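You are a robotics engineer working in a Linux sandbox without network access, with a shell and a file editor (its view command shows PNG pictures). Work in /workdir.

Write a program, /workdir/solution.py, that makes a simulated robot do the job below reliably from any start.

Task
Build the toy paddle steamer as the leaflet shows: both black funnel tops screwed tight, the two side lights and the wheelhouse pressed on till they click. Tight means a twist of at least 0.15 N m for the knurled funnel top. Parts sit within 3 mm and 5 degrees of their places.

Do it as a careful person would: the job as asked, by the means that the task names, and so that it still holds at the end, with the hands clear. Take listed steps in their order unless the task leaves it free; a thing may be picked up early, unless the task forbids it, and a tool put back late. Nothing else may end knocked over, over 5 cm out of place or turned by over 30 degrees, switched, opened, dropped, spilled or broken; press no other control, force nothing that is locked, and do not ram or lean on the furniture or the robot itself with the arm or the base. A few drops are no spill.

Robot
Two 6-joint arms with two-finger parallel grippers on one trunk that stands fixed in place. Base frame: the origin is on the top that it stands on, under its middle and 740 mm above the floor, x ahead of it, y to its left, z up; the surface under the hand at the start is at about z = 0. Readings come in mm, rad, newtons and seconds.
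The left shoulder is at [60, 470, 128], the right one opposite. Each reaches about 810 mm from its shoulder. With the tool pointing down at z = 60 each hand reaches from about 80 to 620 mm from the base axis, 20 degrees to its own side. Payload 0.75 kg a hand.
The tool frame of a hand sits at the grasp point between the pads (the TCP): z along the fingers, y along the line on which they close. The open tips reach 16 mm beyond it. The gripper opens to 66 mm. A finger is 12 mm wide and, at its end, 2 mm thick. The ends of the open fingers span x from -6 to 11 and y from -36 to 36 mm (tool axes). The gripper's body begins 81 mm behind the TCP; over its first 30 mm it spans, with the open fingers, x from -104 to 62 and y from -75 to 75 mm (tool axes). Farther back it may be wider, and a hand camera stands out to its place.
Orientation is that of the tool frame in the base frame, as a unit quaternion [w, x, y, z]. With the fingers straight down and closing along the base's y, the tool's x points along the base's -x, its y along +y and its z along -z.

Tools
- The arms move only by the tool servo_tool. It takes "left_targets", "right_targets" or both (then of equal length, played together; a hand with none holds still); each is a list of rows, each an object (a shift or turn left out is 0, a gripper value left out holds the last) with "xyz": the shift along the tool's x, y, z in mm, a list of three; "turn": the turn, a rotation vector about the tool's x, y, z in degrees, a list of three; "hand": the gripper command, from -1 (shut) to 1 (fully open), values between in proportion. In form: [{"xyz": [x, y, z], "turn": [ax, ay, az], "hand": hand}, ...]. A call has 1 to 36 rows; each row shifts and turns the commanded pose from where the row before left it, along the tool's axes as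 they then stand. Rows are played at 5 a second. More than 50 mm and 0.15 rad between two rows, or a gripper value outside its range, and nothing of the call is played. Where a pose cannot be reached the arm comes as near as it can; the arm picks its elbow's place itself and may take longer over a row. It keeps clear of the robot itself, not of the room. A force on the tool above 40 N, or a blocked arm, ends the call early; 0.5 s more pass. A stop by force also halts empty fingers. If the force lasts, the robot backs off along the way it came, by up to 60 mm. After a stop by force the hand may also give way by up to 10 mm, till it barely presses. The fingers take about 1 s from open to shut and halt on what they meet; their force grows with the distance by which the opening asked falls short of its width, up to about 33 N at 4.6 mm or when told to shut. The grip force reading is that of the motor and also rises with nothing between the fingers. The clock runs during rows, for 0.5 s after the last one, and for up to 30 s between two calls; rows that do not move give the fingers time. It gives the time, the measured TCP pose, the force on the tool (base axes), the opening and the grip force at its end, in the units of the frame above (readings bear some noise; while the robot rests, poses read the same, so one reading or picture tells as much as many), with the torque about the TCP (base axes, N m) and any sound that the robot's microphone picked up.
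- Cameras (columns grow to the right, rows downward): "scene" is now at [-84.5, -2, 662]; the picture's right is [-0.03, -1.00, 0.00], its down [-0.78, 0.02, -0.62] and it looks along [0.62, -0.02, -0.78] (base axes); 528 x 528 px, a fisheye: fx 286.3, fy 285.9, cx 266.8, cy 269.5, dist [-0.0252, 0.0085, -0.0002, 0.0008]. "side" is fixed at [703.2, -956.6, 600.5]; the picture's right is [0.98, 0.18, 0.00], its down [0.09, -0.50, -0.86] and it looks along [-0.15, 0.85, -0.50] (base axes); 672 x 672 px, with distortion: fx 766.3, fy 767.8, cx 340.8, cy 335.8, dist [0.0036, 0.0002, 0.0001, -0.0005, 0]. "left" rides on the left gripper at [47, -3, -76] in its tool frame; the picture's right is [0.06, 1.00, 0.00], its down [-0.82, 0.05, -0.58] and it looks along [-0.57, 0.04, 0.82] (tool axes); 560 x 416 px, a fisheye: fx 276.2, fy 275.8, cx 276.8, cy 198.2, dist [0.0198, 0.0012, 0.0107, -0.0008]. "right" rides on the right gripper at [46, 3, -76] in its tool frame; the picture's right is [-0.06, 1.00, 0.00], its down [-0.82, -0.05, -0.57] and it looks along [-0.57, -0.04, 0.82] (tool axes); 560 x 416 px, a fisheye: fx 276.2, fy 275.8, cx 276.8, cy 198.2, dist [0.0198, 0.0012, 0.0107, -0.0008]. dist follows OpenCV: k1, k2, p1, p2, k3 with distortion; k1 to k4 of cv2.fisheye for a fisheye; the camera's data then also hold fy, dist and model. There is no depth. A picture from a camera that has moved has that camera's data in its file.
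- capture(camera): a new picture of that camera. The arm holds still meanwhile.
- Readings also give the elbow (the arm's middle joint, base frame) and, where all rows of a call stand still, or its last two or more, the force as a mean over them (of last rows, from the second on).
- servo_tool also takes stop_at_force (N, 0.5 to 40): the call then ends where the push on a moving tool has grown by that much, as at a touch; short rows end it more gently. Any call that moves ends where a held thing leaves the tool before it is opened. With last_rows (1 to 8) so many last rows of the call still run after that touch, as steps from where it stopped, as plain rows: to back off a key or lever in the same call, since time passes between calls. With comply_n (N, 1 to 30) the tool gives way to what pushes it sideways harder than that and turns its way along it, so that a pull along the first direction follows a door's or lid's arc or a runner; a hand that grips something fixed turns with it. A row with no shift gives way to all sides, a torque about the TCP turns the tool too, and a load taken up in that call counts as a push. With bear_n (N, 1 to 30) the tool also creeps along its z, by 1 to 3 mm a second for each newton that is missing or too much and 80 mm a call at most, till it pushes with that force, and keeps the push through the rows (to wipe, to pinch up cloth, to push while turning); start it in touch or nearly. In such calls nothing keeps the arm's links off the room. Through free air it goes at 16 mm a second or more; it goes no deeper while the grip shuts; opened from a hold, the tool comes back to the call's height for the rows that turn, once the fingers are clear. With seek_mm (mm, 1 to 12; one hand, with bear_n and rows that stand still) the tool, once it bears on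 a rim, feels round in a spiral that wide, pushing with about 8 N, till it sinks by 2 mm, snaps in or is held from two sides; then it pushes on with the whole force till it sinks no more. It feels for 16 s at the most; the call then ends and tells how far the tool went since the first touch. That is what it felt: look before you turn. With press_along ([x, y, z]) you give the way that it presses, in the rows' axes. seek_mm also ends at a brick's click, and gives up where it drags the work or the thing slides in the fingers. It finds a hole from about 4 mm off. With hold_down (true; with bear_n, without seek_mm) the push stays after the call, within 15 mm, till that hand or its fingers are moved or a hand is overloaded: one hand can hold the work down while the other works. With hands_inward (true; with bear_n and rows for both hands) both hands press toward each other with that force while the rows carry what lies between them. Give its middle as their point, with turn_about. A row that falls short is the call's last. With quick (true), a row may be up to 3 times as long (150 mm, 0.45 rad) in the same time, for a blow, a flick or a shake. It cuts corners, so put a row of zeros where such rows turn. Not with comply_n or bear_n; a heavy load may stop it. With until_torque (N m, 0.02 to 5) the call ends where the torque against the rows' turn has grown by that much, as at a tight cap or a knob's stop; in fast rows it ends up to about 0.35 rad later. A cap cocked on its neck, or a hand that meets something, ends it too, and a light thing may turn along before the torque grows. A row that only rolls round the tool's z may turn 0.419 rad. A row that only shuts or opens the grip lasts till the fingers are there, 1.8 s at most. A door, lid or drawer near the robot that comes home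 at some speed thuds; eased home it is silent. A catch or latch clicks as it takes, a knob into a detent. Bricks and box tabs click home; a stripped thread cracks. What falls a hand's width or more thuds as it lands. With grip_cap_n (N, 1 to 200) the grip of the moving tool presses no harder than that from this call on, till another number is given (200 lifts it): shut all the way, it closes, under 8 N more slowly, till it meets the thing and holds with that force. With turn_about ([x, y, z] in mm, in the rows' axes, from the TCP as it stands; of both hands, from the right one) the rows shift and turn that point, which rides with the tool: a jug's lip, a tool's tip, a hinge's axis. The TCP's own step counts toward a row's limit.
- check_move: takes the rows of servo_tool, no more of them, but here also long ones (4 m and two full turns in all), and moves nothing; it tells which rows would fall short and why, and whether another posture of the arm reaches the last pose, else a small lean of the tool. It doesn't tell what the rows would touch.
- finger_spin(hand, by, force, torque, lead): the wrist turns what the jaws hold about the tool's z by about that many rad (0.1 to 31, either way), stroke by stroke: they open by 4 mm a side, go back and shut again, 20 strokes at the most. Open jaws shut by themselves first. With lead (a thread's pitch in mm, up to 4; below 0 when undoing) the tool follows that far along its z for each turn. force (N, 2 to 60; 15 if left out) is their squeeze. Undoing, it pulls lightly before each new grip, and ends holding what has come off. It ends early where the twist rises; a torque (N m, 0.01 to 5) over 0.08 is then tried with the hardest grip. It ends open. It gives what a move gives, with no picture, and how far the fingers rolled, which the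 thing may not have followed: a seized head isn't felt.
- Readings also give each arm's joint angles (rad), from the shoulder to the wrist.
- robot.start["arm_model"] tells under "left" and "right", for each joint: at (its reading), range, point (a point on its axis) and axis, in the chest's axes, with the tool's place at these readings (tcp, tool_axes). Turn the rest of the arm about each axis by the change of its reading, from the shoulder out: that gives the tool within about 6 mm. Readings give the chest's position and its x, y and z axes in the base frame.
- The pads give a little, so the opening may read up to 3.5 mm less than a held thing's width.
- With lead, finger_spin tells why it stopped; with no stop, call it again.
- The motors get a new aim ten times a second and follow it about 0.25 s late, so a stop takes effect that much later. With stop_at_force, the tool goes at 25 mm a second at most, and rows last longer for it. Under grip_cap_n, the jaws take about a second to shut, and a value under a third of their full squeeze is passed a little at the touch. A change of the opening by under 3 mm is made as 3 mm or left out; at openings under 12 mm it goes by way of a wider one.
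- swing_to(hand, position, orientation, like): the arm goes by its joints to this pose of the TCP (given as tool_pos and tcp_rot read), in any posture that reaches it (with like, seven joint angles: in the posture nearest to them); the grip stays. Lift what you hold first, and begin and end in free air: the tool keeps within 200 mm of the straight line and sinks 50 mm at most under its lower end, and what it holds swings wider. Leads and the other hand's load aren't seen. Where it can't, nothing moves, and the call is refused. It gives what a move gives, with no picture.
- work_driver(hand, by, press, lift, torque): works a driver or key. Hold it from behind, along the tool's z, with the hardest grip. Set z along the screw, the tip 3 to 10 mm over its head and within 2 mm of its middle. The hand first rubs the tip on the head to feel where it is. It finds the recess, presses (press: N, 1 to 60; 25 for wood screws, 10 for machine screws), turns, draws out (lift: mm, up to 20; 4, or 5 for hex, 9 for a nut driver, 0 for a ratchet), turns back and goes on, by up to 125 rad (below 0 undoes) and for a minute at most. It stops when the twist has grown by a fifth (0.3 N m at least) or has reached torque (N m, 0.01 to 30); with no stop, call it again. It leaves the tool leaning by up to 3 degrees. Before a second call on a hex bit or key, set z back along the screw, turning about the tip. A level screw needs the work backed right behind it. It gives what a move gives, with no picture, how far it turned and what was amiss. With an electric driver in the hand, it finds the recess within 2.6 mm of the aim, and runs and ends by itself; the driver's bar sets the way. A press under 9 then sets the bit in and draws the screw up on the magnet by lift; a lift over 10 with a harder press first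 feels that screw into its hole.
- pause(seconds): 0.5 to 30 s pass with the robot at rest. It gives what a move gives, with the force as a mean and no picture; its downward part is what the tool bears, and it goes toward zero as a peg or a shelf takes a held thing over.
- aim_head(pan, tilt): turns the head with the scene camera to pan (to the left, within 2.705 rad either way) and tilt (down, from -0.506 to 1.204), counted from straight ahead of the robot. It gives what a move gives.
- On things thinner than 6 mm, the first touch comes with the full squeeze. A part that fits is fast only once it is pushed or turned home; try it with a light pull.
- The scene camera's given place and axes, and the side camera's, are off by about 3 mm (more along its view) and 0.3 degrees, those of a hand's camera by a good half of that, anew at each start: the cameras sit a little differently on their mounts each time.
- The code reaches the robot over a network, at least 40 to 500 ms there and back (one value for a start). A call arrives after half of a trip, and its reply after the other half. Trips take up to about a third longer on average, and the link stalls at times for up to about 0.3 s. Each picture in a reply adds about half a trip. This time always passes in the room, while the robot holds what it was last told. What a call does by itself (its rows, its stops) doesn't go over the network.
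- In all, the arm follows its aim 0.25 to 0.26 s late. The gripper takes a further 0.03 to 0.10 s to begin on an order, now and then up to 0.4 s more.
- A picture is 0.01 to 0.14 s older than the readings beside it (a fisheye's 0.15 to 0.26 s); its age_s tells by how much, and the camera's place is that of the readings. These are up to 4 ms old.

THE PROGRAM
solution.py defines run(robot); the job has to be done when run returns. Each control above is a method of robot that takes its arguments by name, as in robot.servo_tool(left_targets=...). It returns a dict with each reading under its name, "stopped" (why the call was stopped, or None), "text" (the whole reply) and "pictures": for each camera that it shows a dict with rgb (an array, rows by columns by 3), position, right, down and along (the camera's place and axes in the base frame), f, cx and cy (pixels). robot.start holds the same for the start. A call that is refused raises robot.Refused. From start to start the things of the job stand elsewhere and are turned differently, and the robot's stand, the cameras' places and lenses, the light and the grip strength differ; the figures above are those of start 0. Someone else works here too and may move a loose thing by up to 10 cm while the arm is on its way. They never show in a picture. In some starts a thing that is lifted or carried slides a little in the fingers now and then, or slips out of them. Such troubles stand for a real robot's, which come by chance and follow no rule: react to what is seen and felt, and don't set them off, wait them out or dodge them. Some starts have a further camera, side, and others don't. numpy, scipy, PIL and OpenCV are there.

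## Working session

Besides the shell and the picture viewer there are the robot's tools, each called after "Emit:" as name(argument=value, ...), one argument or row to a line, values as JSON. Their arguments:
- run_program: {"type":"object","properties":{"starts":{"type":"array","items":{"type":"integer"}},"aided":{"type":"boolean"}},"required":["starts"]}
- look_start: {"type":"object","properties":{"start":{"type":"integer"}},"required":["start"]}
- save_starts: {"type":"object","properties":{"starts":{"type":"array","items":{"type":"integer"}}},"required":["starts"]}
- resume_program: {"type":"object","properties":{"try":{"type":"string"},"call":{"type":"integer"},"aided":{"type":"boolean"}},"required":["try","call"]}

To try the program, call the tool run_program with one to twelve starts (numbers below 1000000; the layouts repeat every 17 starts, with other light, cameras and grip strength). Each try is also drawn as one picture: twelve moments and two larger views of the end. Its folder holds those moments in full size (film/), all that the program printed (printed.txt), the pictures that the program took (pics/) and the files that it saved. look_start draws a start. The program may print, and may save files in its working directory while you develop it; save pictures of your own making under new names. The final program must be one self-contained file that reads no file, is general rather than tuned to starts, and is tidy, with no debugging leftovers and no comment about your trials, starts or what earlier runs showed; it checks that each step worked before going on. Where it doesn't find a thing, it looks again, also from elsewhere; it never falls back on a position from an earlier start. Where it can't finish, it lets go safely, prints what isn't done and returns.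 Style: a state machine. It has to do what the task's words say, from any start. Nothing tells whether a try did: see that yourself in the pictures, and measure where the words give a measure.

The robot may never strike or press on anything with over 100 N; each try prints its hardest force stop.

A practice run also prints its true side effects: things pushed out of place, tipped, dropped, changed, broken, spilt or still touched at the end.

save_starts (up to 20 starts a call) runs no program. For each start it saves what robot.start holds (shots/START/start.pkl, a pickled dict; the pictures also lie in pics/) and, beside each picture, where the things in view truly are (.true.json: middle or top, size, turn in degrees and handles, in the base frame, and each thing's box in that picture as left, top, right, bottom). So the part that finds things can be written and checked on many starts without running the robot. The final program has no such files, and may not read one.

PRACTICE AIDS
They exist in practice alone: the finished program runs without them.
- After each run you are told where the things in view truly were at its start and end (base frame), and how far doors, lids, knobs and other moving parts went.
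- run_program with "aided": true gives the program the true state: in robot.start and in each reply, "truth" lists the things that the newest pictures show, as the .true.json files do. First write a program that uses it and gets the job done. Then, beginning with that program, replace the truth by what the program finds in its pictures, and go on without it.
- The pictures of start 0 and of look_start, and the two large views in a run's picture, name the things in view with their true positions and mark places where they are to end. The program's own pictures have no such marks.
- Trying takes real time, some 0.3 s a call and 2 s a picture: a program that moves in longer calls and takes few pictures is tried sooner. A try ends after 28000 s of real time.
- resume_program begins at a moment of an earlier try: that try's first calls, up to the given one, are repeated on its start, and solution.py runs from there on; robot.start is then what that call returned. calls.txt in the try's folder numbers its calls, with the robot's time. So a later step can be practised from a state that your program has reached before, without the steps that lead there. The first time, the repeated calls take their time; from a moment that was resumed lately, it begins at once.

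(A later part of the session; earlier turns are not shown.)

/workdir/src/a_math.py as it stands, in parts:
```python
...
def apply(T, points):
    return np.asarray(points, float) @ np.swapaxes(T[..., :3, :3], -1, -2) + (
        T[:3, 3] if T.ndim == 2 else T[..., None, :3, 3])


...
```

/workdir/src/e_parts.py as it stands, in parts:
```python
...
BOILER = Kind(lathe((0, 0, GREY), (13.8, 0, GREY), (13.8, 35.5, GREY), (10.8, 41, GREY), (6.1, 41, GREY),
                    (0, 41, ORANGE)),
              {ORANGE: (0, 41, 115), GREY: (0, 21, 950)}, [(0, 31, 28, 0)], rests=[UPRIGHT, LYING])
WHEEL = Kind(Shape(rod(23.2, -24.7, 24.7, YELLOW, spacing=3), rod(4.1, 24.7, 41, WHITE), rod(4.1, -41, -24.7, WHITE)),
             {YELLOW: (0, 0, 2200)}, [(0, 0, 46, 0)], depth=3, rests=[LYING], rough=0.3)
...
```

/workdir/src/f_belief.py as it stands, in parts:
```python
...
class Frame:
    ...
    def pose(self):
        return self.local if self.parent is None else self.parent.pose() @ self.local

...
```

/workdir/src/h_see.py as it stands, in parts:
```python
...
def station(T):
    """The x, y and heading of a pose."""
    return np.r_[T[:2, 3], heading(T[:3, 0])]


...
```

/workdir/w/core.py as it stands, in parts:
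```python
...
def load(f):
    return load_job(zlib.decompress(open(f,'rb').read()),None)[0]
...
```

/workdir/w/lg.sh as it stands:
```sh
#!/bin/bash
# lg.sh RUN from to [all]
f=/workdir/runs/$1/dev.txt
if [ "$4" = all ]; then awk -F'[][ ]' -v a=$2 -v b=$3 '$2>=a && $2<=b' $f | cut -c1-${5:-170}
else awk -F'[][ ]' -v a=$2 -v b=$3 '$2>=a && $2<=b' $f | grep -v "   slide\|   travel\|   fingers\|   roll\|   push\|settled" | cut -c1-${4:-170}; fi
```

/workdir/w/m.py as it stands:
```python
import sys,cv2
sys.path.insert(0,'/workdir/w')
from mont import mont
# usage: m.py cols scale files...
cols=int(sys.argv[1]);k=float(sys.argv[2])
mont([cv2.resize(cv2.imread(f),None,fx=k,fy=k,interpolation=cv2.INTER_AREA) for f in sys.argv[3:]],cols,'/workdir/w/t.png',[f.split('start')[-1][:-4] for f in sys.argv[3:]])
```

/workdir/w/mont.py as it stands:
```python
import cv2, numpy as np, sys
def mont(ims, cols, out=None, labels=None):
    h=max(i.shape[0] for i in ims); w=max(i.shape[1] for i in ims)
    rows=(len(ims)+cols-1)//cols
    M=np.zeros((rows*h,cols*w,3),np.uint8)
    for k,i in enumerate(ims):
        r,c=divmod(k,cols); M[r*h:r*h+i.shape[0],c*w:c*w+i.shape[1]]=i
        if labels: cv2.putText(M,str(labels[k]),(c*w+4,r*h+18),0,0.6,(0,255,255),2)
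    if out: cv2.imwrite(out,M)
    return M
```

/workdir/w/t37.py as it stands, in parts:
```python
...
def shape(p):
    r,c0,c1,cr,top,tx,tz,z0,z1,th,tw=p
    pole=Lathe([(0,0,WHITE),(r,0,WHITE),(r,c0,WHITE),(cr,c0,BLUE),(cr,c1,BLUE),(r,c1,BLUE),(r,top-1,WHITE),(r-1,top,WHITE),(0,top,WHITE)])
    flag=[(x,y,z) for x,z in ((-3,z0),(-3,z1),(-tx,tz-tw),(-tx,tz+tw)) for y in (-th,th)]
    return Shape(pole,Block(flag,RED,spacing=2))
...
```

Emit:
run_program(
  starts=[1,7,12,14],
)

```text
start 1: the program ran to its end; ended at 703 s after 358 calls; force stops 0; side effects: none; picture: runs/048_start1/film.png
truly, at the start (base frame, mm): steamer hull middle [524.0, -70.0, 68.0], turned -157.0 degrees; toy boiler middle [537.0, -270.0, 25.0], turned 90.0 degrees; paddle wheel middle [632.0, -272.0, 27.0], turned 90.0 degrees; steamer deck middle [363.0, -365.0, 24.0], turned -62.0 degrees; steamer cabin middle [632.0, -393.0, 21.0], turned -76.0 degrees; cabin roof middle [537.0, -393.0, 21.0], turned 90.0 degrees; steamer funnel middle [457.0, 287.0, 24.0], turned -179.0 degrees; steamer funnel middle [374.0, 185.0, 20.0], turned -7.0 degrees; life ring middle [602.0, 356.0, 9.0], turned -40.0 degrees; flag mast middle [458.0, 357.0, 54.0], turned 90.0 degrees; toy captain middle [593.0, 255.0, 23.0], turned 121.0 degrees; toy sailor middle [562.0, 295.0, 23.0], turned 134.0 degrees; knurled funnel top middle [435.0, 156.0, 8.0], turned 50.0 degrees; knurled funnel top middle [657.0, 246.0, 12.0], turned 103.0 degrees; red side light middle [590.0, 180.0, 8.0], turned 100.0 degrees; green side light middle [481.0, 233.0, 12.0], turned 135.0 degrees
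truly, at the end (base frame, mm): steamer hull middle [526.0, -66.0, 68.0], turned -157.0 degrees; toy boiler middle [533.0, -271.0, 25.0], turned 90.0 degrees; paddle wheel middle [628.0, -272.0, 28.0], turned 90.0 degrees; steamer deck middle [505.0, -75.0, 48.0], turned -157.0 degrees; steamer cabin middle [521.0, -69.0, 59.0], turned -157.0 degrees; cabin roof middle [521.0, -69.0, 85.0], turned -156.0 degrees; steamer funnel middle [457.0, 287.0, 24.0], turned -179.0 degrees; steamer funnel middle [374.0, 185.0, 20.0], turned -7.0 degrees; life ring middle [602.0, 356.0, 9.0], turned -40.0 degrees; flag mast middle [458.0, 357.0, 54.0], turned 90.0 degrees; toy captain middle [593.0, 255.0, 23.0], turned 121.0 degrees; toy sailor middle [562.0, 295.0, 23.0], turned 134.0 degrees; knurled funnel top middle [435.0, 156.0, 8.0], turned 50.0 degrees; knurled funnel top middle [657.0, 246.0, 12.0], turned 103.0 degrees; red side light middle [590.0, 180.0, 8.0], turned 100.0 degrees; green side light middle [481.0, 233.0, 12.0], turned 135.0 degrees
t 702 calls 358 pics 72 real 999 left 0

start 7: the program ran to its end; ended at 801 s after 372 calls; force stops 0; side effects: none; picture: runs/048_start7/film.png
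truly, at the start (base frame, mm): steamer hull middle [485.0, -34.0, 68.0], turned 86.0 degrees; toy boiler middle [537.0, -270.0, 25.0], turned 90.0 degrees; paddle wheel middle [632.0, -272.0, 27.0], turned 90.0 degrees; steamer deck middle [422.0, -356.0, 27.0], turned 68.0 degrees; steamer cabin middle [632.0, -404.0, 21.0], turned 90.0 degrees; cabin roof middle [537.0, -393.0, 21.0], turned 90.0 degrees; steamer funnel middle [453.0, 265.0, 24.0], turned -108.0 degrees; steamer funnel middle [368.0, 191.0, 20.0], turned 159.0 degrees; life ring middle [524.0, 177.0, 5.0], turned -20.0 degrees; flag mast middle [458.0, 357.0, 54.0], turned 90.0 degrees; toy captain middle [667.0, 359.0, 23.0], turned -148.0 degrees; toy sailor middle [585.0, 333.0, 23.0], turned 5.0 degrees; knurled funnel top middle [519.0, 233.0, 12.0], turned 90.0 degrees; knurled funnel top middle [633.0, 243.0, 12.0], turned 86.0 degrees; red side light middle [578.0, 291.0, 12.0], turned 47.0 degrees; green side light middle [524.0, 278.0, 12.0], turned -1.0 degrees
truly, at the end (base frame, mm): steamer hull middle [374.0, -50.0, 68.0], turned 89.0 degrees; toy boiler middle [537.0, -270.0, 25.0], turned 90.0 degrees; paddle wheel middle [632.0, -272.0, 27.0], turned 90.0 degrees; steamer deck middle [374.0, -28.0, 48.0], turned 89.0 degrees; steamer cabin middle [374.0, -43.0, 59.0], turned 88.0 degrees; cabin roof middle [375.0, -45.0, 85.0], turned 88.0 degrees; steamer funnel middle [453.0, 265.0, 24.0], turned -108.0 degrees; steamer funnel middle [368.0, 191.0, 20.0], turned 159.0 degrees; life ring middle [524.0, 177.0, 5.0], turned -20.0 degrees; flag mast middle [458.0, 357.0, 54.0], turned 90.0 degrees; toy captain middle [667.0, 359.0, 23.0], turned -148.0 degrees; toy sailor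 middle [585.0, 333.0, 23.0], turned 5.0 degrees; knurled funnel top middle [519.0, 233.0, 12.0], turned 90.0 degrees; knurled funnel top middle [633.0, 243.0, 12.0], turned 86.0 degrees; red side light middle [578.0, 291.0, 12.0], turned 47.0 degrees; green side light middle [524.0, 278.0, 12.0], turned -1.0 degrees
setback 125 take deck stopped in row 4 (right hand): the held thing left the tool; the comma
t 800 calls 372 pics 70 real 1104 left 0

start 12: the program ran to its end; ended at 694 s after 394 calls; force stops 0; side effects: none; picture: runs/048_start12/film.png
truly, at the start (base frame, mm): steamer hull middle [550.0, -28.0, 68.0], turned -112.0 degrees; toy boiler middle [540.0, -272.0, 25.0], turned 91.0 degrees; paddle wheel middle [635.0, -272.0, 27.0], turned 91.0 degrees; steamer deck middle [375.0, -358.0, 25.0], turned 148.0 degrees; steamer cabin middle [639.0, -404.0, 21.0], turned 91.0 degrees; cabin roof middle [546.0, -431.0, 20.0], turned -95.0 degrees; steamer funnel middle [324.0, 236.0, 20.0], turned 100.0 degrees; steamer funnel middle [459.0, 168.0, 20.0], turned -1.0 degrees; life ring middle [621.0, 175.0, 5.0], turned -164.0 degrees; flag mast middle [440.0, 361.0, 54.0], turned 90.0 degrees; toy captain middle [569.0, 306.0, 23.0], turned -55.0 degrees; toy sailor middle [520.0, 189.0, 19.0], turned 3.0 degrees; knurled funnel top middle [590.0, 245.0, 12.0], turned 56.0 degrees; knurled funnel top middle [613.0, 361.0, 12.0], turned 168.0 degrees; red side light middle [542.0, 229.0, 12.0], turned 33.0 degrees; green side light middle [624.0, 299.0, 16.0], turned 90.0 degrees
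truly, at the end (base frame, mm): steamer hull middle [418.0, -74.0, 68.0], turned -110.0 degrees; toy boiler middle [540.0, -272.0, 25.0], turned 91.0 degrees; paddle wheel middle [635.0, -272.0, 27.0], turned 91.0 degrees; steamer deck middle [410.0, -96.0, 48.0], turned -110.0 degrees; steamer cabin middle [416.0, -81.0, 59.0], turned -110.0 degrees; cabin roof middle [416.0, -79.0, 85.0], turned -110.0 degrees; steamer funnel middle [324.0, 236.0, 20.0], turned 100.0 degrees; steamer funnel middle [459.0, 168.0, 20.0], turned -1.0 degrees; life ring middle [621.0, 175.0, 5.0], turned -164.0 degrees; flag mast middle [440.0, 361.0, 54.0], turned 90.0 degrees; toy captain middle [569.0, 306.0, 23.0], turned -55.0 degrees; toy sailor middle [520.0, 189.0, 19.0], turned 3.0 degrees; knurled funnel top middle [590.0, 245.0, 12.0], turned 56.0 degrees; knurled funnel top middle [613.0, 361.0, 12.0], turned 168.0 degrees; red side light middle [542.0, 229.0, 12.0], turned 33.0 degrees; green side light middle [624.0, 299.0, 16.0], turned 90.0 degrees
t 694 calls 394 pics 78 real 971 left 0

start 14: the program ran to its end; ended at 682 s after 368 calls; force stops 0; side effects: none; picture: runs/048_start14/film.png
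truly, at the start (base frame, mm): steamer hull middle [503.0, -79.0, 68.0], turned -145.0 degrees; toy boiler middle [537.0, -270.0, 25.0], turned 90.0 degrees; paddle wheel middle [632.0, -272.0, 27.0], turned 90.0 degrees; steamer deck middle [360.0, -345.0, 25.0], turned 171.0 degrees; steamer cabin middle [632.0, -404.0, 21.0], turned 90.0 degrees; cabin roof middle [537.0, -393.0, 21.0], turned 90.0 degrees; steamer funnel middle [432.0, 167.0, 20.0], turned 156.0 degrees; steamer funnel middle [373.0, 207.0, 20.0], turned 176.0 degrees; life ring middle [589.0, 307.0, 9.0], turned -96.0 degrees; flag mast middle [458.0, 357.0, 54.0], turned 90.0 degrees; toy captain middle [598.0, 242.0, 23.0], turned -150.0 degrees; toy sailor middle [505.0, 230.0, 23.0], turned -115.0 degrees; knurled funnel top middle [535.0, 177.0, 8.0], turned 3.0 degrees; knurled funnel top middle [489.0, 290.0, 12.0], turned 157.0 degrees; red side light middle [661.0, 217.0, 12.0], turned 6.0 degrees; green side light middle [661.0, 295.0, 12.0], turned 132.0 degrees
truly, at the end (base frame, mm): steamer hull middle [503.0, -78.0, 68.0], turned -145.0 degrees; toy boiler middle [538.0, -241.0, 25.0], turned 90.0 degrees; paddle wheel middle [634.0, -242.0, 28.0], turned 90.0 degrees; steamer deck middle [484.0, -91.0, 48.0], turned -145.0 degrees; steamer cabin middle [498.0, -81.0, 59.0], turned -145.0 degrees; cabin roof middle [497.0, -81.0, 85.0], turned -145.0 degrees; steamer funnel middle [432.0, 167.0, 20.0], turned 156.0 degrees; steamer funnel middle [373.0, 207.0, 20.0], turned 176.0 degrees; life ring middle [589.0, 307.0, 9.0], turned -96.0 degrees; flag mast middle [458.0, 357.0, 54.0], turned 90.0 degrees; toy captain middle [598.0, 242.0, 23.0], turned -150.0 degrees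; toy sailor middle [505.0, 230.0, 23.0], turned -115.0 degrees; knurled funnel top middle [535.0, 177.0, 8.0], turned 3.0 degrees; knurled funnel top middle [489.0, 290.0, 12.0], turned 157.0 degrees; red side light middle [661.0, 217.0, 12.0], turned 6.0 degrees; green side light middle [661.0, 295.0, 12.0], turned 132.0 degrees
setback 152 turn_over deck stopped in row 7 (right hand): the held thing left the tool; the comma
t 682 calls 368 pics 76 real 992 left 0
```

```bash
cd /workdir; for s in 1 7 12 14; do echo "== $s"; grep -E "lies_low|TURN_OVER|SET_DOWN|SETBACK|!!|rummage|FLIPPED|RAKE|plan |END" runs/048_start$s/dev.txt | cut -c1-150; done
```

```text
== 1
[53 112]   lies_low deck False top 45.6 up [-14.1  -1.4  99. ]
[53 112]   plan deck right cost 10.1 lean 10 griptilt 10 w 58.4 at [ 364. -372.   30.] stops 24 5.0s
[65 132] SET_DOWN deck try 1.0 h -2.0 [ 533.5  -59.2 -156.5]
[78 155]   lies_low deck True top 27.9 up [ -1.    0.7 100. ]
[78 155]   plan deck right cost 7.1 lean 30 griptilt 30 w 58.4 at [ 332. -245.   16.] stops 0 4.9s
[87 174] TURN_OVER deck try 2.0 h -11.3 [ 533.1  -59.5 -156.5]
[102 219]   lies_low deck False top 50.2 up [-13.3   6.2  98.9]
[102 219]   plan deck right cost 10.2 lean 8 griptilt 0 w 58.4 at [ 324. -304.   32.] stops 24 4.9s
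[113 240] SET_DOWN deck try 2.0 h 0.7 [ 533.3  -59.6 -156.4]
[127 264]   lies_low deck False top 49.0 up [-0.2 -5.6 99.8]
[127 264]   plan deck right cost 5.5 lean 47 griptilt 50 w 58.4 at [ 331. -243.   31.] stops 0 5.1s
[136 285] TURN_OVER deck try 3.0 h 2.6 [ 533.1  -59.6 -156.4]
[148 327]   lies_low deck True top 28.5 up [ -0.4   0.5 100. ]
[148 327]   plan deck right cost 3.6 lean 10 griptilt 10 w 58.4 at [ 331. -340.   19.] stops 0 0.4s
[188 388]   plan cabin right cost 2.9 lean 20 griptilt 20 w 46.4 at [ 629. -399.   39.] stops 0 0.2s
[235 456]   lies_low roof False top 29.2 up [ -0.3   0.2 100. ]
[235 456]   plan roof right cost 9.1 lean 0 griptilt 0 w 56.0 at [ 531. -398.   30.] stops 24 4.0s
[245 475] SET_DOWN roof try 1.0 h -40.0 [ 534.2  -59.3 -156.7]
[259 500]   lies_low roof True top 19.0 up [ -0.3   0.5 100. ]
[259 500]   plan roof right cost 5.7 lean 30 griptilt 30 w 56.0 at [ 330. -364.   19.] stops 0 3.9s
[268 517] TURN_OVER roof try 2.0 h -53.7 [ 533.7  -59.4 -156.8]
[283 561]   lies_low roof False top 28.5 up [ 0.  -7.5 99.7]
[283 561]   plan roof right cost 4.7 lean 46 griptilt 50 w 56.0 at [ 331. -291.   20.] stops 0 4.4s
[293 581] TURN_OVER roof try 2.0 h -48.9 [ 533.6  -59.1 -156.7]
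[305 622]   lies_low roof True top 18.6 up [ -0.3   0.5 100. ]
[305 622]   plan roof right cost 2.2 lean 20 griptilt 20 w 56.0 at [ 328. -338.   19.] stops 0 0.2s
[358 702] END [('deck', array([0. , 0.7, 0.3]), 0.6), ('cabin', array([-0.1,  0.4, -0. ]), 0.4), ('roof', array([0., 0., 0.]), 0.0)]
== 7
[59 136]   lies_low deck False top 39.8 up [  2.4   0.3 100. ]
[59 136]   plan deck right cost 10.4 lean 11 griptilt 10 w 58.4 at [ 430. -358.   31.] stops 24 3.7s
[70 156] SET_DOWN deck try 1.0 h 2.8 [368.4 -62.6  86.3]
[88 188]   lies_low deck True top 27.3 up [ -0.7   0.2 100. ]
[88 188]   plan deck right cost 9.0 lean 30 griptilt 30 w 58.4 at [ 330. -285.   15.] stops 0 4.0s
[101 211] TURN_OVER deck try 2.0 h -13.4 [367.5 -64.1  86.1]
[116 258]   lies_low deck False top 51.1 up [-14.    7.4  98.7]
[116 258]   plan deck right cost 6.7 lean 27 griptilt 30 w 58.4 at [ 323. -424.   38.] stops 0 3.6s
[124 278]    !! servo_tool stopped in row 4 (right hand): the held thing left the tool; the commanded pose is now the measured one []
[125 279] SETBACK stopped in row 4 (right hand): the held thing left the tool; the commanded pose is now the measured one
[135 299]   rummage deck False [ 322. -360.   24.] [-0.   0.1  1. ] 0.69 1.5s
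[142 319]   lies_low deck False top 47.8 up [-0.1  5.5 99.9]
[142 319]   plan deck right cost 6.5 lean 27 griptilt 30 w 58.4 at [ 325. -426.   36.] stops 0 4.4s
[151 341] TURN_OVER deck try 3.0 h 1.5 [367.7 -63.9  86.2]
[163 382]   lies_low deck True top 26.9 up [ -0.8  -0.4 100. ]
[163 382]   plan deck right cost 4.4 lean 1 griptilt 0 w 58.4 at [ 319. -396.   17.] stops 0 0.9s
[207 456]   plan cabin right cost 6.5 lean 30 griptilt 30 w 46.4 at [ 640. -357.   35.] stops 0 2.8s
[210 466]   FLIPPED boiler
[220 481]   FLIPPED boiler
[256 543]   lies_low roof False top 28.0 up [ -0.1  -0.1 100. ]
[256 543]   plan roof right cost 10.0 lean 10 griptilt 10 w 56.0 at [ 549. -375.   28.] stops 24 3.6s
[267 565] SET_DOWN roof try 1.0 h -41.9 [382.8 -64.5  88.7]
[280 589]   lies_low roof True top 17.9 up [ -0.4   0.4 100. ]
[280 589]   plan roof right cost 7.7 lean 30 griptilt 30 w 56.0 at [ 329. -309.   15.] stops 0 3.6s
[294 614] TURN_OVER roof try 2.0 h -54.6 [382.8 -65.   88.7]
[309 663]   lies_low roof False top 29.4 up [-1.9  8.9 99.6]
[309 663]   plan roof right cost 5.3 lean 35 griptilt 40 w 56.0 at [ 329. -412.   29.] stops 0 3.7s
[318 685] TURN_OVER roof try 2.0 h -47.9 [382.6 -65.1  88.7]
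[330 725]   lies_low roof True top 16.8 up [ -0.4   0.5 100. ]
[330 725]   plan roof right cost 1.6 lean 0 griptilt 0 w 56.0 at [ 328. -358.   18.] stops 0 0.5s
[372 800] END [('deck', array([-0.9,  0.3, -0.2]), 0.1), ('cabin', array([ 0.2, -0.1, -0.1]), 0.0), ('roof', array([0., 0., 0.]), 0.0)]
== 12
[96 180]   lies_low deck False top 37.8 up [-12.1   0.7  99.3]
[96 180]   plan deck right cost 10.5 lean 7 griptilt 0 w 58.4 at [ 377. -355.   28.] stops 24 4.0s
[106 195] SET_DOWN deck try 1.0 h 1.7 [ 431.1  -59.3 -110.7]
[119 216]   lies_low deck True top 26.7 up [  0.4  -0.2 100. ]
[119 216]   plan deck right cost 10.8 lean 30 griptilt 30 w 58.4 at [ 332. -284.   14.] stops 0 4.0s
[133 237] TURN_OVER deck try 2.0 h -12.5 [ 431.6  -60.  -110.7]
[148 279]   lies_low deck False top 50.0 up [-1.9  7.7 99.7]
[148 279]   plan deck right cost 6.4 lean 26 griptilt 30 w 58.4 at [ 329. -424.   38.] stops 0 4.2s
[160 300] TURN_OVER deck try 2.0 h 1.6 [ 431.6  -60.  -110.7]
[172 339]   lies_low deck True top 27.4 up [ -1.   -0.1 100. ]
[172 339]   plan deck right cost 2.5 lean 10 griptilt 10 w 58.4 at [ 330. -348.   19.] stops 0 0.6s
[216 400]   plan cabin right cost 7.5 lean 20 griptilt 20 w 46.4 at [ 645. -388.   37.] stops 24 3.1s
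[229 420] SET_DOWN cabin try 1.0 h -18.6 [ 431.2  -59.9 -110.6]
[243 440]   plan cabin right cost 0.6 lean 0 griptilt 0 w 46.4 at [ 311. -338.   35.] stops 0 0.1s
[285 491]   lies_low roof False top 33.7 up [-1.4 10.  99.5]
[285 491]   plan roof right cost 10.1 lean 5 griptilt 10 w 56.0 at [ 551. -446.   30.] stops 24 3.6s
[294 507] SET_DOWN roof try 1.0 h -43.2 [ 430.7  -60.9 -110.6]
[307 529]   lies_low roof True top 17.4 up [ -0.5   0.4 100. ]
[307 529]   plan roof right cost 8.1 lean 20 griptilt 20 w 56.0 at [ 330. -292.   16.] stops 0 4.0s
[319 546] TURN_OVER roof try 2.0 h -53.2 [ 430.8  -61.4 -110.6]
[334 589]   lies_low roof False top 29.7 up [-2.1  9.3 99.5]
[334 589]   plan roof right cost 5.3 lean 45 griptilt 50 w 56.0 at [ 332. -367.   25.] stops 0 3.9s
[343 607] TURN_OVER roof try 2.0 h -47.9 [ 430.9  -61.3 -110.6]
[355 642]   lies_low roof True top 16.9 up [  0.2   0.8 100. ]
[355 642]   plan roof right cost 1.7 lean 0 griptilt 0 w 56.0 at [ 333. -335.   18.] stops 0 0.4s
[394 694] END [('deck', array([ 0.2, -0.5,  0.1]), 0.2), ('cabin', array([ 0.3,  0.3, -0.1]), 0.3), ('roof', array([0., 0., 0.]), 0.0)]
== 14
[63 122]   lies_low deck False top 37.4 up [-7.9  2.5 99.7]
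[63 122]   plan deck right cost 10.1 lean 5 griptilt 0 w 58.4 at [ 371. -345.   32.] stops 24 5.5s
[72 138] SET_DOWN deck try 1.0 h 2.7 [ 514.8  -68.9 -145.2]
[85 160]   lies_low deck True top 28.0 up [  0.3   0.3 100. ]
[85 160]   plan deck right cost 10.3 lean 0 griptilt 0 w 58.4 at [ 330. -387.   19.] stops 24 5.4s
[96 179] SET_DOWN deck try 2.0 h -9.3 [ 514.7  -68.4 -145.1]
[110 195]   lies_low deck True top 28.4 up [ -0.6   0.4 100. ]
[110 195]   plan deck right cost 10.3 lean 0 griptilt 0 w 58.4 at [ 330. -386.   20.] stops 24 5.4s
[119 213] SET_DOWN deck try 3.0 h -9.9 [ 514.3  -68.6 -145.2]
[133 232]   lies_low deck True top 28.7 up [ -0.4   0.5 100. ]
[133 232]   plan deck right cost 9.2 lean 40 griptilt 40 w 58.4 at [ 332. -307.   18.] stops 0 5.7s
[147 255] TURN_OVER deck try 4.0 h -12.6 [ 514.   -68.9 -145.2]
[151 281]    !! servo_tool stopped in row 7 (right hand): the held thing left the tool; the commanded pose is now the measured one []
[152 282] SETBACK stopped in row 7 (right hand): the held thing left the tool; the commanded pose is now the measured one
[158 292]   lies_low deck False top 51.9 up [-8.2  8.5 99.3]
[158 292]   plan deck right cost 8.7 lean 16 griptilt 20 w 58.4 at [ 328. -475.   40.] stops 0 6.6s
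[170 315] TURN_OVER deck try 5.0 h 26.2 [ 513.8  -68.  -145.1]
[182 352]   FLIPPED boiler
[188 369]   lies_low deck True top 28.0 up [-3.4  0.7 99.9]
[188 369]   plan deck right cost 2.3 lean 11 griptilt 10 w 58.4 at [ 328. -399.   20.] stops 0 0.3s
[207 401]   FLIPPED boiler
[225 425]   plan cabin right cost 3.8 lean 20 griptilt 20 w 46.4 at [ 631. -421.   39.] stops 0 0.1s
[260 475]   lies_low roof False top 29.6 up [ -0.3   0.3 100. ]
[260 475]   plan roof right cost 5.0 lean 40 griptilt 40 w 56.0 at [ 536. -355.   25.] stops 0 4.8s
[270 494] TURN_OVER roof try 1.0 h -41.4 [ 513.4  -67.4 -145. ]
[284 531]   lies_low roof False top 34.3 up [ 0.8  9.6 99.5]
[284 531]   plan roof right cost 9.0 lean 6 griptilt 0 w 56.0 at [ 539. -383.   29.] stops 24 4.7s
[294 552] SET_DOWN roof try 2.0 h -44.2 [ 513.1  -67.2 -145. ]
[307 572]   lies_low roof False top 29.8 up [ 0.6  8.7 99.6]
[307 572]   plan roof right cost 4.5 lean 35 griptilt 40 w 56.0 at [ 331. -391.   27.] stops 0 4.4s
[320 595] TURN_OVER roof try 3.0 h -46.2 [ 513.   -67.3 -145. ]
[332 632]   lies_low roof True top 18.5 up [  1.    1.5 100. ]
[332 632]   plan roof right cost 3.6 lean 11 griptilt 10 w 56.0 at [ 333. -336.   20.] stops 0 0.2s
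[368 682] END [('deck', array([-1.,  0.,  1.]), 1.8), ('cabin', array([-0.1, -0.4, -0.2]), 0.2), ('roof', array([0., 0., 0.]), 0.0)]
```

```bash
cd /workdir; w/lg.sh 048_start14 133 190 all 190
```

```text
[133 232]   look v033 right deck:0.68 hull:0.57 roof:0.71 cabin:0.76 paddlew:0.77 boiler:0.57 bigtray:0.67
[133 232]   seated False [350.7 183.8 -32.5] 0.4
[133 232]   lies_low deck True top 28.7 up [ -0.4   0.5 100. ]
[133 232]   plan deck right cost 9.2 lean 40 griptilt 40 w 58.4 at [ 332. -307.   18.] stops 0 5.7s
[133 232] TAKE deck try 4.0 h -31.3 [ 514.   -68.6 -145.2]
[134 242]     travel r 13 at [ 332. -278.   53.] q [ 89  42 177 -48 152 266] off [-0.5  0.5  0.3] bias [ 0  4 -6 -3  1  5]
[136 243]   look v034 right deck:0.32 roof:0.70 bigtray:0.67
[137 245]     slide r by [ -3.  -16.8 -21. ] off [2.4 2.9 0.8] ang 10 F [1.6 2.4 3.1]
[138 246]     settled 1.5 in 1 off [-0.2 -0.8  0.7] ang 10
[139 247]     slide r by [  0.1 -10.8 -14.4] off [1.4 2.9 2.1] ang 8 F [3.  5.5 9.9]
[140 248]     slide r by [-1.4 -2.9 -2.1] off [1.3 2.9 2.1] ang 9 F [ 4.8 10.1 10.4]
[141 249]     slide r by [-1.3 -2.9 -2.1] off [1.3 3.1 2.1] ang 11 F [ 3.4 10.9 12.4]
[142 250]     slide r by [-1.3 -3.1 -2.1] off [1.4 3.2 2.1] ang 16 F [ 3.9 12.  15.4]
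[143 251]     slide r by [-1.4 -3.2 -2.1] off [1.  3.2 2.1] ang 14 F [ 1.6  7.5 15.7]
[143 251]     settled 0.9 in 4 off [1.  3.2 2.1] ang 14
[144 252]     fingers 0.0 -> 57.0
[145 254]     slide r by [-0. -0. 25.] off [-3.1 -7.  -8.8] ang 27 F [-1.7  0.6 -7.1]
[147 255]   look v035 right deck:0.29 bigtray:0.31!
[147 255]   hold h -13.5 -> -12.6 moved [-0.3  0.2 -0.4 -0.1 -0.3 -0.1]
[147 255] TURN_OVER deck try 4.0 h -12.6 [ 514.   -68.9 -145.2]
[151 281]    !! servo_tool stopped in row 7 (right hand): the held thing left the tool; the commanded pose is now the measured one []
[152 282]     fix_aim
[152 282] SETBACK stopped in row 7 (right hand): the held thing left the tool; the commanded pose is now the measured one
[152 282] RECOVER deck try 4.0 h -33.3 [ 514.   -68.9 -145.2]
[153 283]     push 0 moved [-1.8 -0.4 -0.4] F [1.  0.4 0.9]
[154 284]     fingers 55.4 -> 55.2
[155 287]     slide r by [  0.3 -27.9  35.3] off [-4.9 -0.1 -4.6] ang 18 F [-0.7  1.1 -5.9]
[155 287] CHOOSE deck try 4.0 h -33.3 [ 514.   -68.9 -145.2]
[155 287] INSPECT deck try 5.0 h -33.3 [ 514.   -68.9 -145.2]
[156 291]     travel r 17 at [ 286. -396.  281.] q [ 33 -49 187  -5 160   7] off [-2.5 -1.3 -2.3] bias [ 0  3  0 -3  3  1]
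[158 292]   look v036 right deck:0.65 hull:0.54 roof:0.73 cabin:0.73 paddlew:0.58 boiler:0.47 bigtray:0.61
[158 292]   seated False [324.3 141.1 -22.5] 6.8
[158 292]   lies_low deck False top 51.9 up [-8.2  8.5 99.3]
[158 292]   plan deck right cost 8.7 lean 16 griptilt 20 w 58.4 at [ 328. -475.   40.] stops 0 6.6s
[158 292] TAKE deck try 5.0 h -21.5 [ 514.   -68.4 -145.1]
[159 303]     travel r 12 at [ 326. -488.   85.] q [ -25  -18  231   26  102 -196] off [ 1.6 -1.   2.2] bias [-1  3  2  0  1 -2]
[161 304]   look v037 right deck:0.73 roof:0.75 hull:0.53 mast:0.31! aftfunn:0.55 forefun:0.63 bigtray:0.74 smalltr:0.29!
[162 306]     slide r by [  1.1   7.9 -28.2] off [0.2 0.  0.9] ang 5 F [ 0.1 -1.2  3.4]
[162 306]     settled 1.5 in 0 off [0.2 0.  0.9] ang 5
[163 308]     slide r by [  0.1   5.  -18.2] off [ 0.6 -1.2  0.2] ang 2 F [ 1.8 -1.5  3.3]
[166 310]     settled 0.9 in 3 off [-0.9  0.  -1.1] ang 9
[167 312]     fingers 0.0 -> 57.3
[168 314]     slide r by [-0. -0. 50.] off [-3.7  0.7 -3.7] ang 12 F [-1.2 -1.1 -6.2]
[170 315]   look v038 right deck:0.58 roof:0.77 hull:0.49 mast:0.31! aftfunn:0.54 forefun:0.71 bigtray:0.75 smalltr:0.34
[170 315]   hold h 25.6 -> 26.2 moved [-0.4 -0.1 -0.7 -0.8 -0.4  0.5]
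[170 315] TURN_OVER deck try 5.0 h 26.2 [ 513.8  -68.  -145.1]
[174 342]     travel r 116 at [ 329. -327.   31.] q [ 81  37 195 -53 139 -48] off [ 1.8  1.9 -1.3] bias [-1 -2  3  3 -1  0]
[175 343]     push 0 moved [-0.2  0.  -0.5] F [ 0.9  0.6 -1.1]
[176 344]     fingers 66.0 -> 66.0
[177 346]     slide r by [ 0.5 29.2 34.2] off [-0.5 -0.7 -2.3] ang 7 F [-0.3 -1.3 -6. ]
[179 347]   look v039 right deck:0.85 roof:0.64 hull:0.56 bigtray:0.78
[179 347] CHOOSE deck try 1.0 h 118.3 [ 513.8  -68.1 -145.1]
[180 351]     travel r 14 at [ 294. -450.  363.] q [  0 -38 150   8 192 -83] off [-1.5  0.8 -1.9] bias [-1 -3 -1  2  2 -3]
[182 352]   FLIPPED boiler
[182 352]   look v040 right hull:0.49 roof:0.65 cabin:0.65 paddlew:0.59 boiler:0.48 mast:0.37! bigtray:0.62 smalltr:0.62
[183 359]     travel r 10 at [ 284. -328.  360.] q [ 67 -30 144 -18 189  93] off [-2.  -2.3  0.2] bias [ 1  0 -3  0  1  2]
[185 360]   look v041 right hull:0.59 roof:0.75 cabin:0.71 paddlew:0.64 boiler:0.31! bigtray:0.51 smalltr:0.55 deck:0.87 +['deck']
[185 360] INSPECT deck try 2.0 h -32.9 [ 513.8  -68.  -145.1]
[186 368]     travel r 13 at [ 307. -488.  275.] q [ -30  -39  184   26  167 -149] off [ 1.6 -1.1  2.1] bias [ 0 -1  0  2  1 -2]
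[188 369]   look v042 right deck:0.84 hull:0.47 roof:0.66 cabin:0.73 boiler:0.36! mast:0.27! bigtray:0.54 smalltr:0.69
[188 369]   seated False [366.1 203.  -32.9] 2.0
[188 369]   lies_low deck True top 28.0 up [-3.4  0.7 99.9]
[188 369]   plan deck right cost 2.3 lean 11 griptilt 10 w 58.4 at [ 328. -399.   20.] stops 0 0.3s
[188 369] TAKE deck try 2.0 h -31.8 [ 513.8  -68.  -145.1]
[189 376]     travel r 24 at [ 330. -390.   68.] q [ 43  -8 224 -26 100 216] off [3.7 1.5 3.8] bias [0 0 4 1 1 0]
```

```bash
cd /workdir; cat > w/t72.py <<'EOF'
from core import *
run='/workdir/runs/048_start14'
for n in range(12,60):
    try: job=load(run+'/w%03d.pkl'%n)
    except Exception as e: continue
    T=job.world.things
    print(n-1,station(T['big tray'].pose())*(1,1,57.3),apply(T['boiler'].pose(),BOILER.shape.centre),apply(T['paddle wheel'].pose(),WHEEL.shape.centre),station(T['deck'].pose())*(1,1,57.3))
EOF
cd w; python t72.py; python m.py 3 0.45 ../runs/048_start14/v03[3-8].jpg
```

```text
11 [ 538.26 -356.44   -0.08] [ 537.18 -266.18   24.42] [ 632.72 -269.67   27.25] [ 399.44 -347.68  171.88]
12 [ 538.3  -356.48   -0.06] [ 537.2  -266.23   24.41] [ 632.73 -269.67   27.25] [ 399.49 -347.75  171.9 ]
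13 [ 538.23 -356.52   -0.08] [ 537.15 -266.32   24.41] [ 632.65 -269.7    27.12] [ 399.45 -347.7   171.88]
14 [ 538.21 -356.6    -0.08] [ 537.14 -266.4    24.4 ] [ 632.64 -269.78   27.13] [ 399.43 -347.77  171.87]
15 [ 538.2  -356.62   -0.07] [ 537.11 -266.41   24.4 ] [ 632.62 -269.78   27.13] [ 399.42 -347.81  171.88]
16 [ 538.35 -356.78   -0.07] [ 536.93 -266.93   24.57] [ 632.78 -269.83   27.16] [ 399.45 -347.92  171.88]
17 [ 538.29 -356.81   -0.07] [ 536.88 -266.97   24.57] [ 632.73 -269.88   27.14] [ 399.4  -347.94  171.87]
18 [ 538.32 -357.27   -0.06] [ 536.87 -268.14   24.89] [ 632.49 -270.37   27.14] [ 399.25 -349.04  171.42]
19 [ 538.63 -356.91   -0.04] [ 536.94 -268.06   24.87] [ 632.57 -270.28   27.08] [ 396.62 -350.57  171.11]
20 [ 538.6  -356.63   -0.09] [ 536.89 -267.99   24.95] [ 632.48 -270.32   27.09] [ 331.39 -419.2    90.56]
21 [ 538.76 -357.24   -0.13] [ 536.88 -268.06   24.94] [ 632.46 -270.39   27.07] [ 330.   -420.     90.01]
22 [ 538.84 -358.19   -0.13] [ 536.76 -268.35   24.96] [ 632.34 -270.69   27.05] [ 330.06 -419.86   89.74]
23 [ 538.89 -357.59   -0.1 ] [ 536.78 -267.81   25.03] [ 632.18 -270.08   27.06] [ 330.17 -420.19   89.76]
24 [ 538.91 -357.02   -0.09] [ 536.8  -267.81   25.03] [ 632.23 -270.09   27.06] [ 325.95 -420.48   89.43]
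25 [ 539.01 -356.65   -0.09] [ 536.88 -267.77   25.01] [ 632.33 -270.04   27.04] [ 328.54 -420.72   90.37]
26 [ 538.98 -356.06   -0.06] [ 536.88 -267.74   25.  ] [ 632.35 -270.01   27.03] [ 330.   -420.     90.01]
27 [ 538.32 -356.08   -0.06] [ 536.31 -268.23   25.02] [ 631.77 -270.53   27.03] [ 331.08 -419.23   91.28]
28 [ 538.34 -356.08   -0.07] [ 536.35 -268.21   24.99] [ 631.78 -270.55   27.  ] [ 331.19 -419.16   91.25]
29 [ 538.3  -355.74   -0.05] [ 536.35 -268.21   24.98] [ 631.79 -270.55   26.99] [ 328.6  -419.77   91.68]
30 [ 538.29 -355.34   -0.04] [ 536.34 -268.21   24.97] [ 631.77 -270.55   26.98] [ 327.23 -420.69   89.97]
31 [ 538.22 -354.93   -0.03] [ 536.32 -268.21   24.96] [ 631.75 -270.55   26.98] [ 330.   -420.     90.01]
32 [ 537.85 -355.01   -0.04] [ 535.95 -268.32   24.99] [ 631.38 -270.67   27.  ] [ 331.17 -419.82   89.6 ]
33 [ 537.86 -355.14   -0.03] [ 535.86 -268.43   25.  ] [ 631.34 -270.69   26.95] [ 331.25 -419.84   89.62]
34 [ 537.67 -355.59   -0.09] [ 535.87 -268.58   24.95] [ 631.38 -270.84   26.93] [ 324.61 -426.73   89.23]
35 [ 537.67 -355.59   -0.09] [ 535.87 -268.58   24.95] [ 631.38 -270.84   26.93] [ 329.08 -343.05  -90.21]
36 [ 538.17 -356.72    0.09] [ 535.9  -268.14   24.92] [ 631.4  -270.36   26.94] [ 328.58 -369.6   -89.52]
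37 [ 537.36 -356.22    0.27] [ 535.86 -267.89   24.92] [ 631.37 -270.02   26.96] [ 322.73 -369.31  -89.  ]
38 [ 537.61 -356.31    0.2 ] [ 535.87 -267.85   24.92] [ 631.37 -269.97   26.96] [ 327.66 -446.45   90.63]
39 [ 538.11 -355.85    0.09] [ 535.85 -267.92   24.92] [ 631.35 -270.05   26.96] [ 329.32 -444.25   90.94]
40 [ 538.57 -356.08    0.09] [ 543.19 -261.78   17.96] [ 631.38 -269.97   26.99] [ 329.99 -443.89   90.98]
41 [ 538.83 -356.43    0.05] [ 543.18 -261.77   17.96] [ 631.4  -269.98   27.  ] [ 330.37 -444.22   90.63]
42 [ 538.84 -356.58    0.04] [ 543.19 -261.77   17.96] [ 631.41 -269.98   27.  ] [ 329.75 -444.     90.87]
43 [ 538.85 -357.07    0.06] [ 543.16 -261.8    17.96] [ 631.38 -270.01   26.99] [ 325.43 -446.3    90.64]
44 [ 538.61 -357.11    0.04] [ 543.16 -261.8    17.96] [ 631.38 -270.     26.99] [ 543.27 -138.39  163.53]
45 [ 538.43 -357.05    0.05] [ 543.15 -261.82   17.96] [ 631.31 -270.06   27.03] [ 513.6   -67.16 -145.22]
46 [ 538.24 -356.98    0.05] [ 536.13 -268.73   24.37] [ 631.39 -270.02   27.  ] [ 513.49  -68.2  -144.98]
47 [ 538.21 -356.97    0.07] [ 536.03 -268.38   24.36] [ 631.38 -270.02   26.95] [ 513.85  -68.13 -145.12]
48 [ 538.26 -356.74    0.09] [ 536.02 -268.24   24.35] [ 631.39 -270.03   26.97] [ 514.16  -67.98 -145.07]
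49 [ 538.4  -356.6     0.07] [ 535.67 -267.94   24.56] [ 631.32 -270.02   26.96] [ 514.02  -67.92 -145.06]
50 [ 538.43 -356.65    0.06] [ 535.64 -267.94   24.54] [ 631.28 -270.03   26.94] [ 514.    -67.93 -145.06]
51 [ 538.59 -356.63    0.07] [ 535.63 -267.94   24.54] [ 631.28 -270.03   26.95] [ 514.    -67.94 -145.06]
52 [ 538.58 -356.6     0.08] [ 535.54 -267.82   24.55] [ 631.25 -269.83   26.93] [ 513.75  -67.95 -144.99]
53 [ 538.6  -356.48    0.1 ] [ 535.54 -267.8    24.56] [ 631.26 -269.8    26.92] [ 513.76  -67.92 -145.  ]
54 [ 538.58 -356.46    0.12] [ 535.53 -267.77   24.56] [ 631.27 -269.77   26.91] [ 513.73  -67.87 -144.99]
55 [ 538.64 -356.39    0.14] [ 535.52 -267.79   24.56] [ 631.26 -269.78   26.93] [ 513.66  -67.65 -145.  ]
56 [ 538.42 -356.24    0.12] [ 535.61 -267.93   24.46] [ 631.29 -269.79   26.91] [ 513.55  -67.49 -144.97]
57 [ 538.36 -356.27    0.11] [ 535.58 -268.04   24.47] [ 631.27 -269.85   26.91] [ 513.53  -67.54 -144.98]
58 [ 538.35 -356.24    0.1 ] [ 535.56 -268.03   24.48] [ 631.27 -269.87   26.91] [ 513.53  -67.55 -144.98]
```

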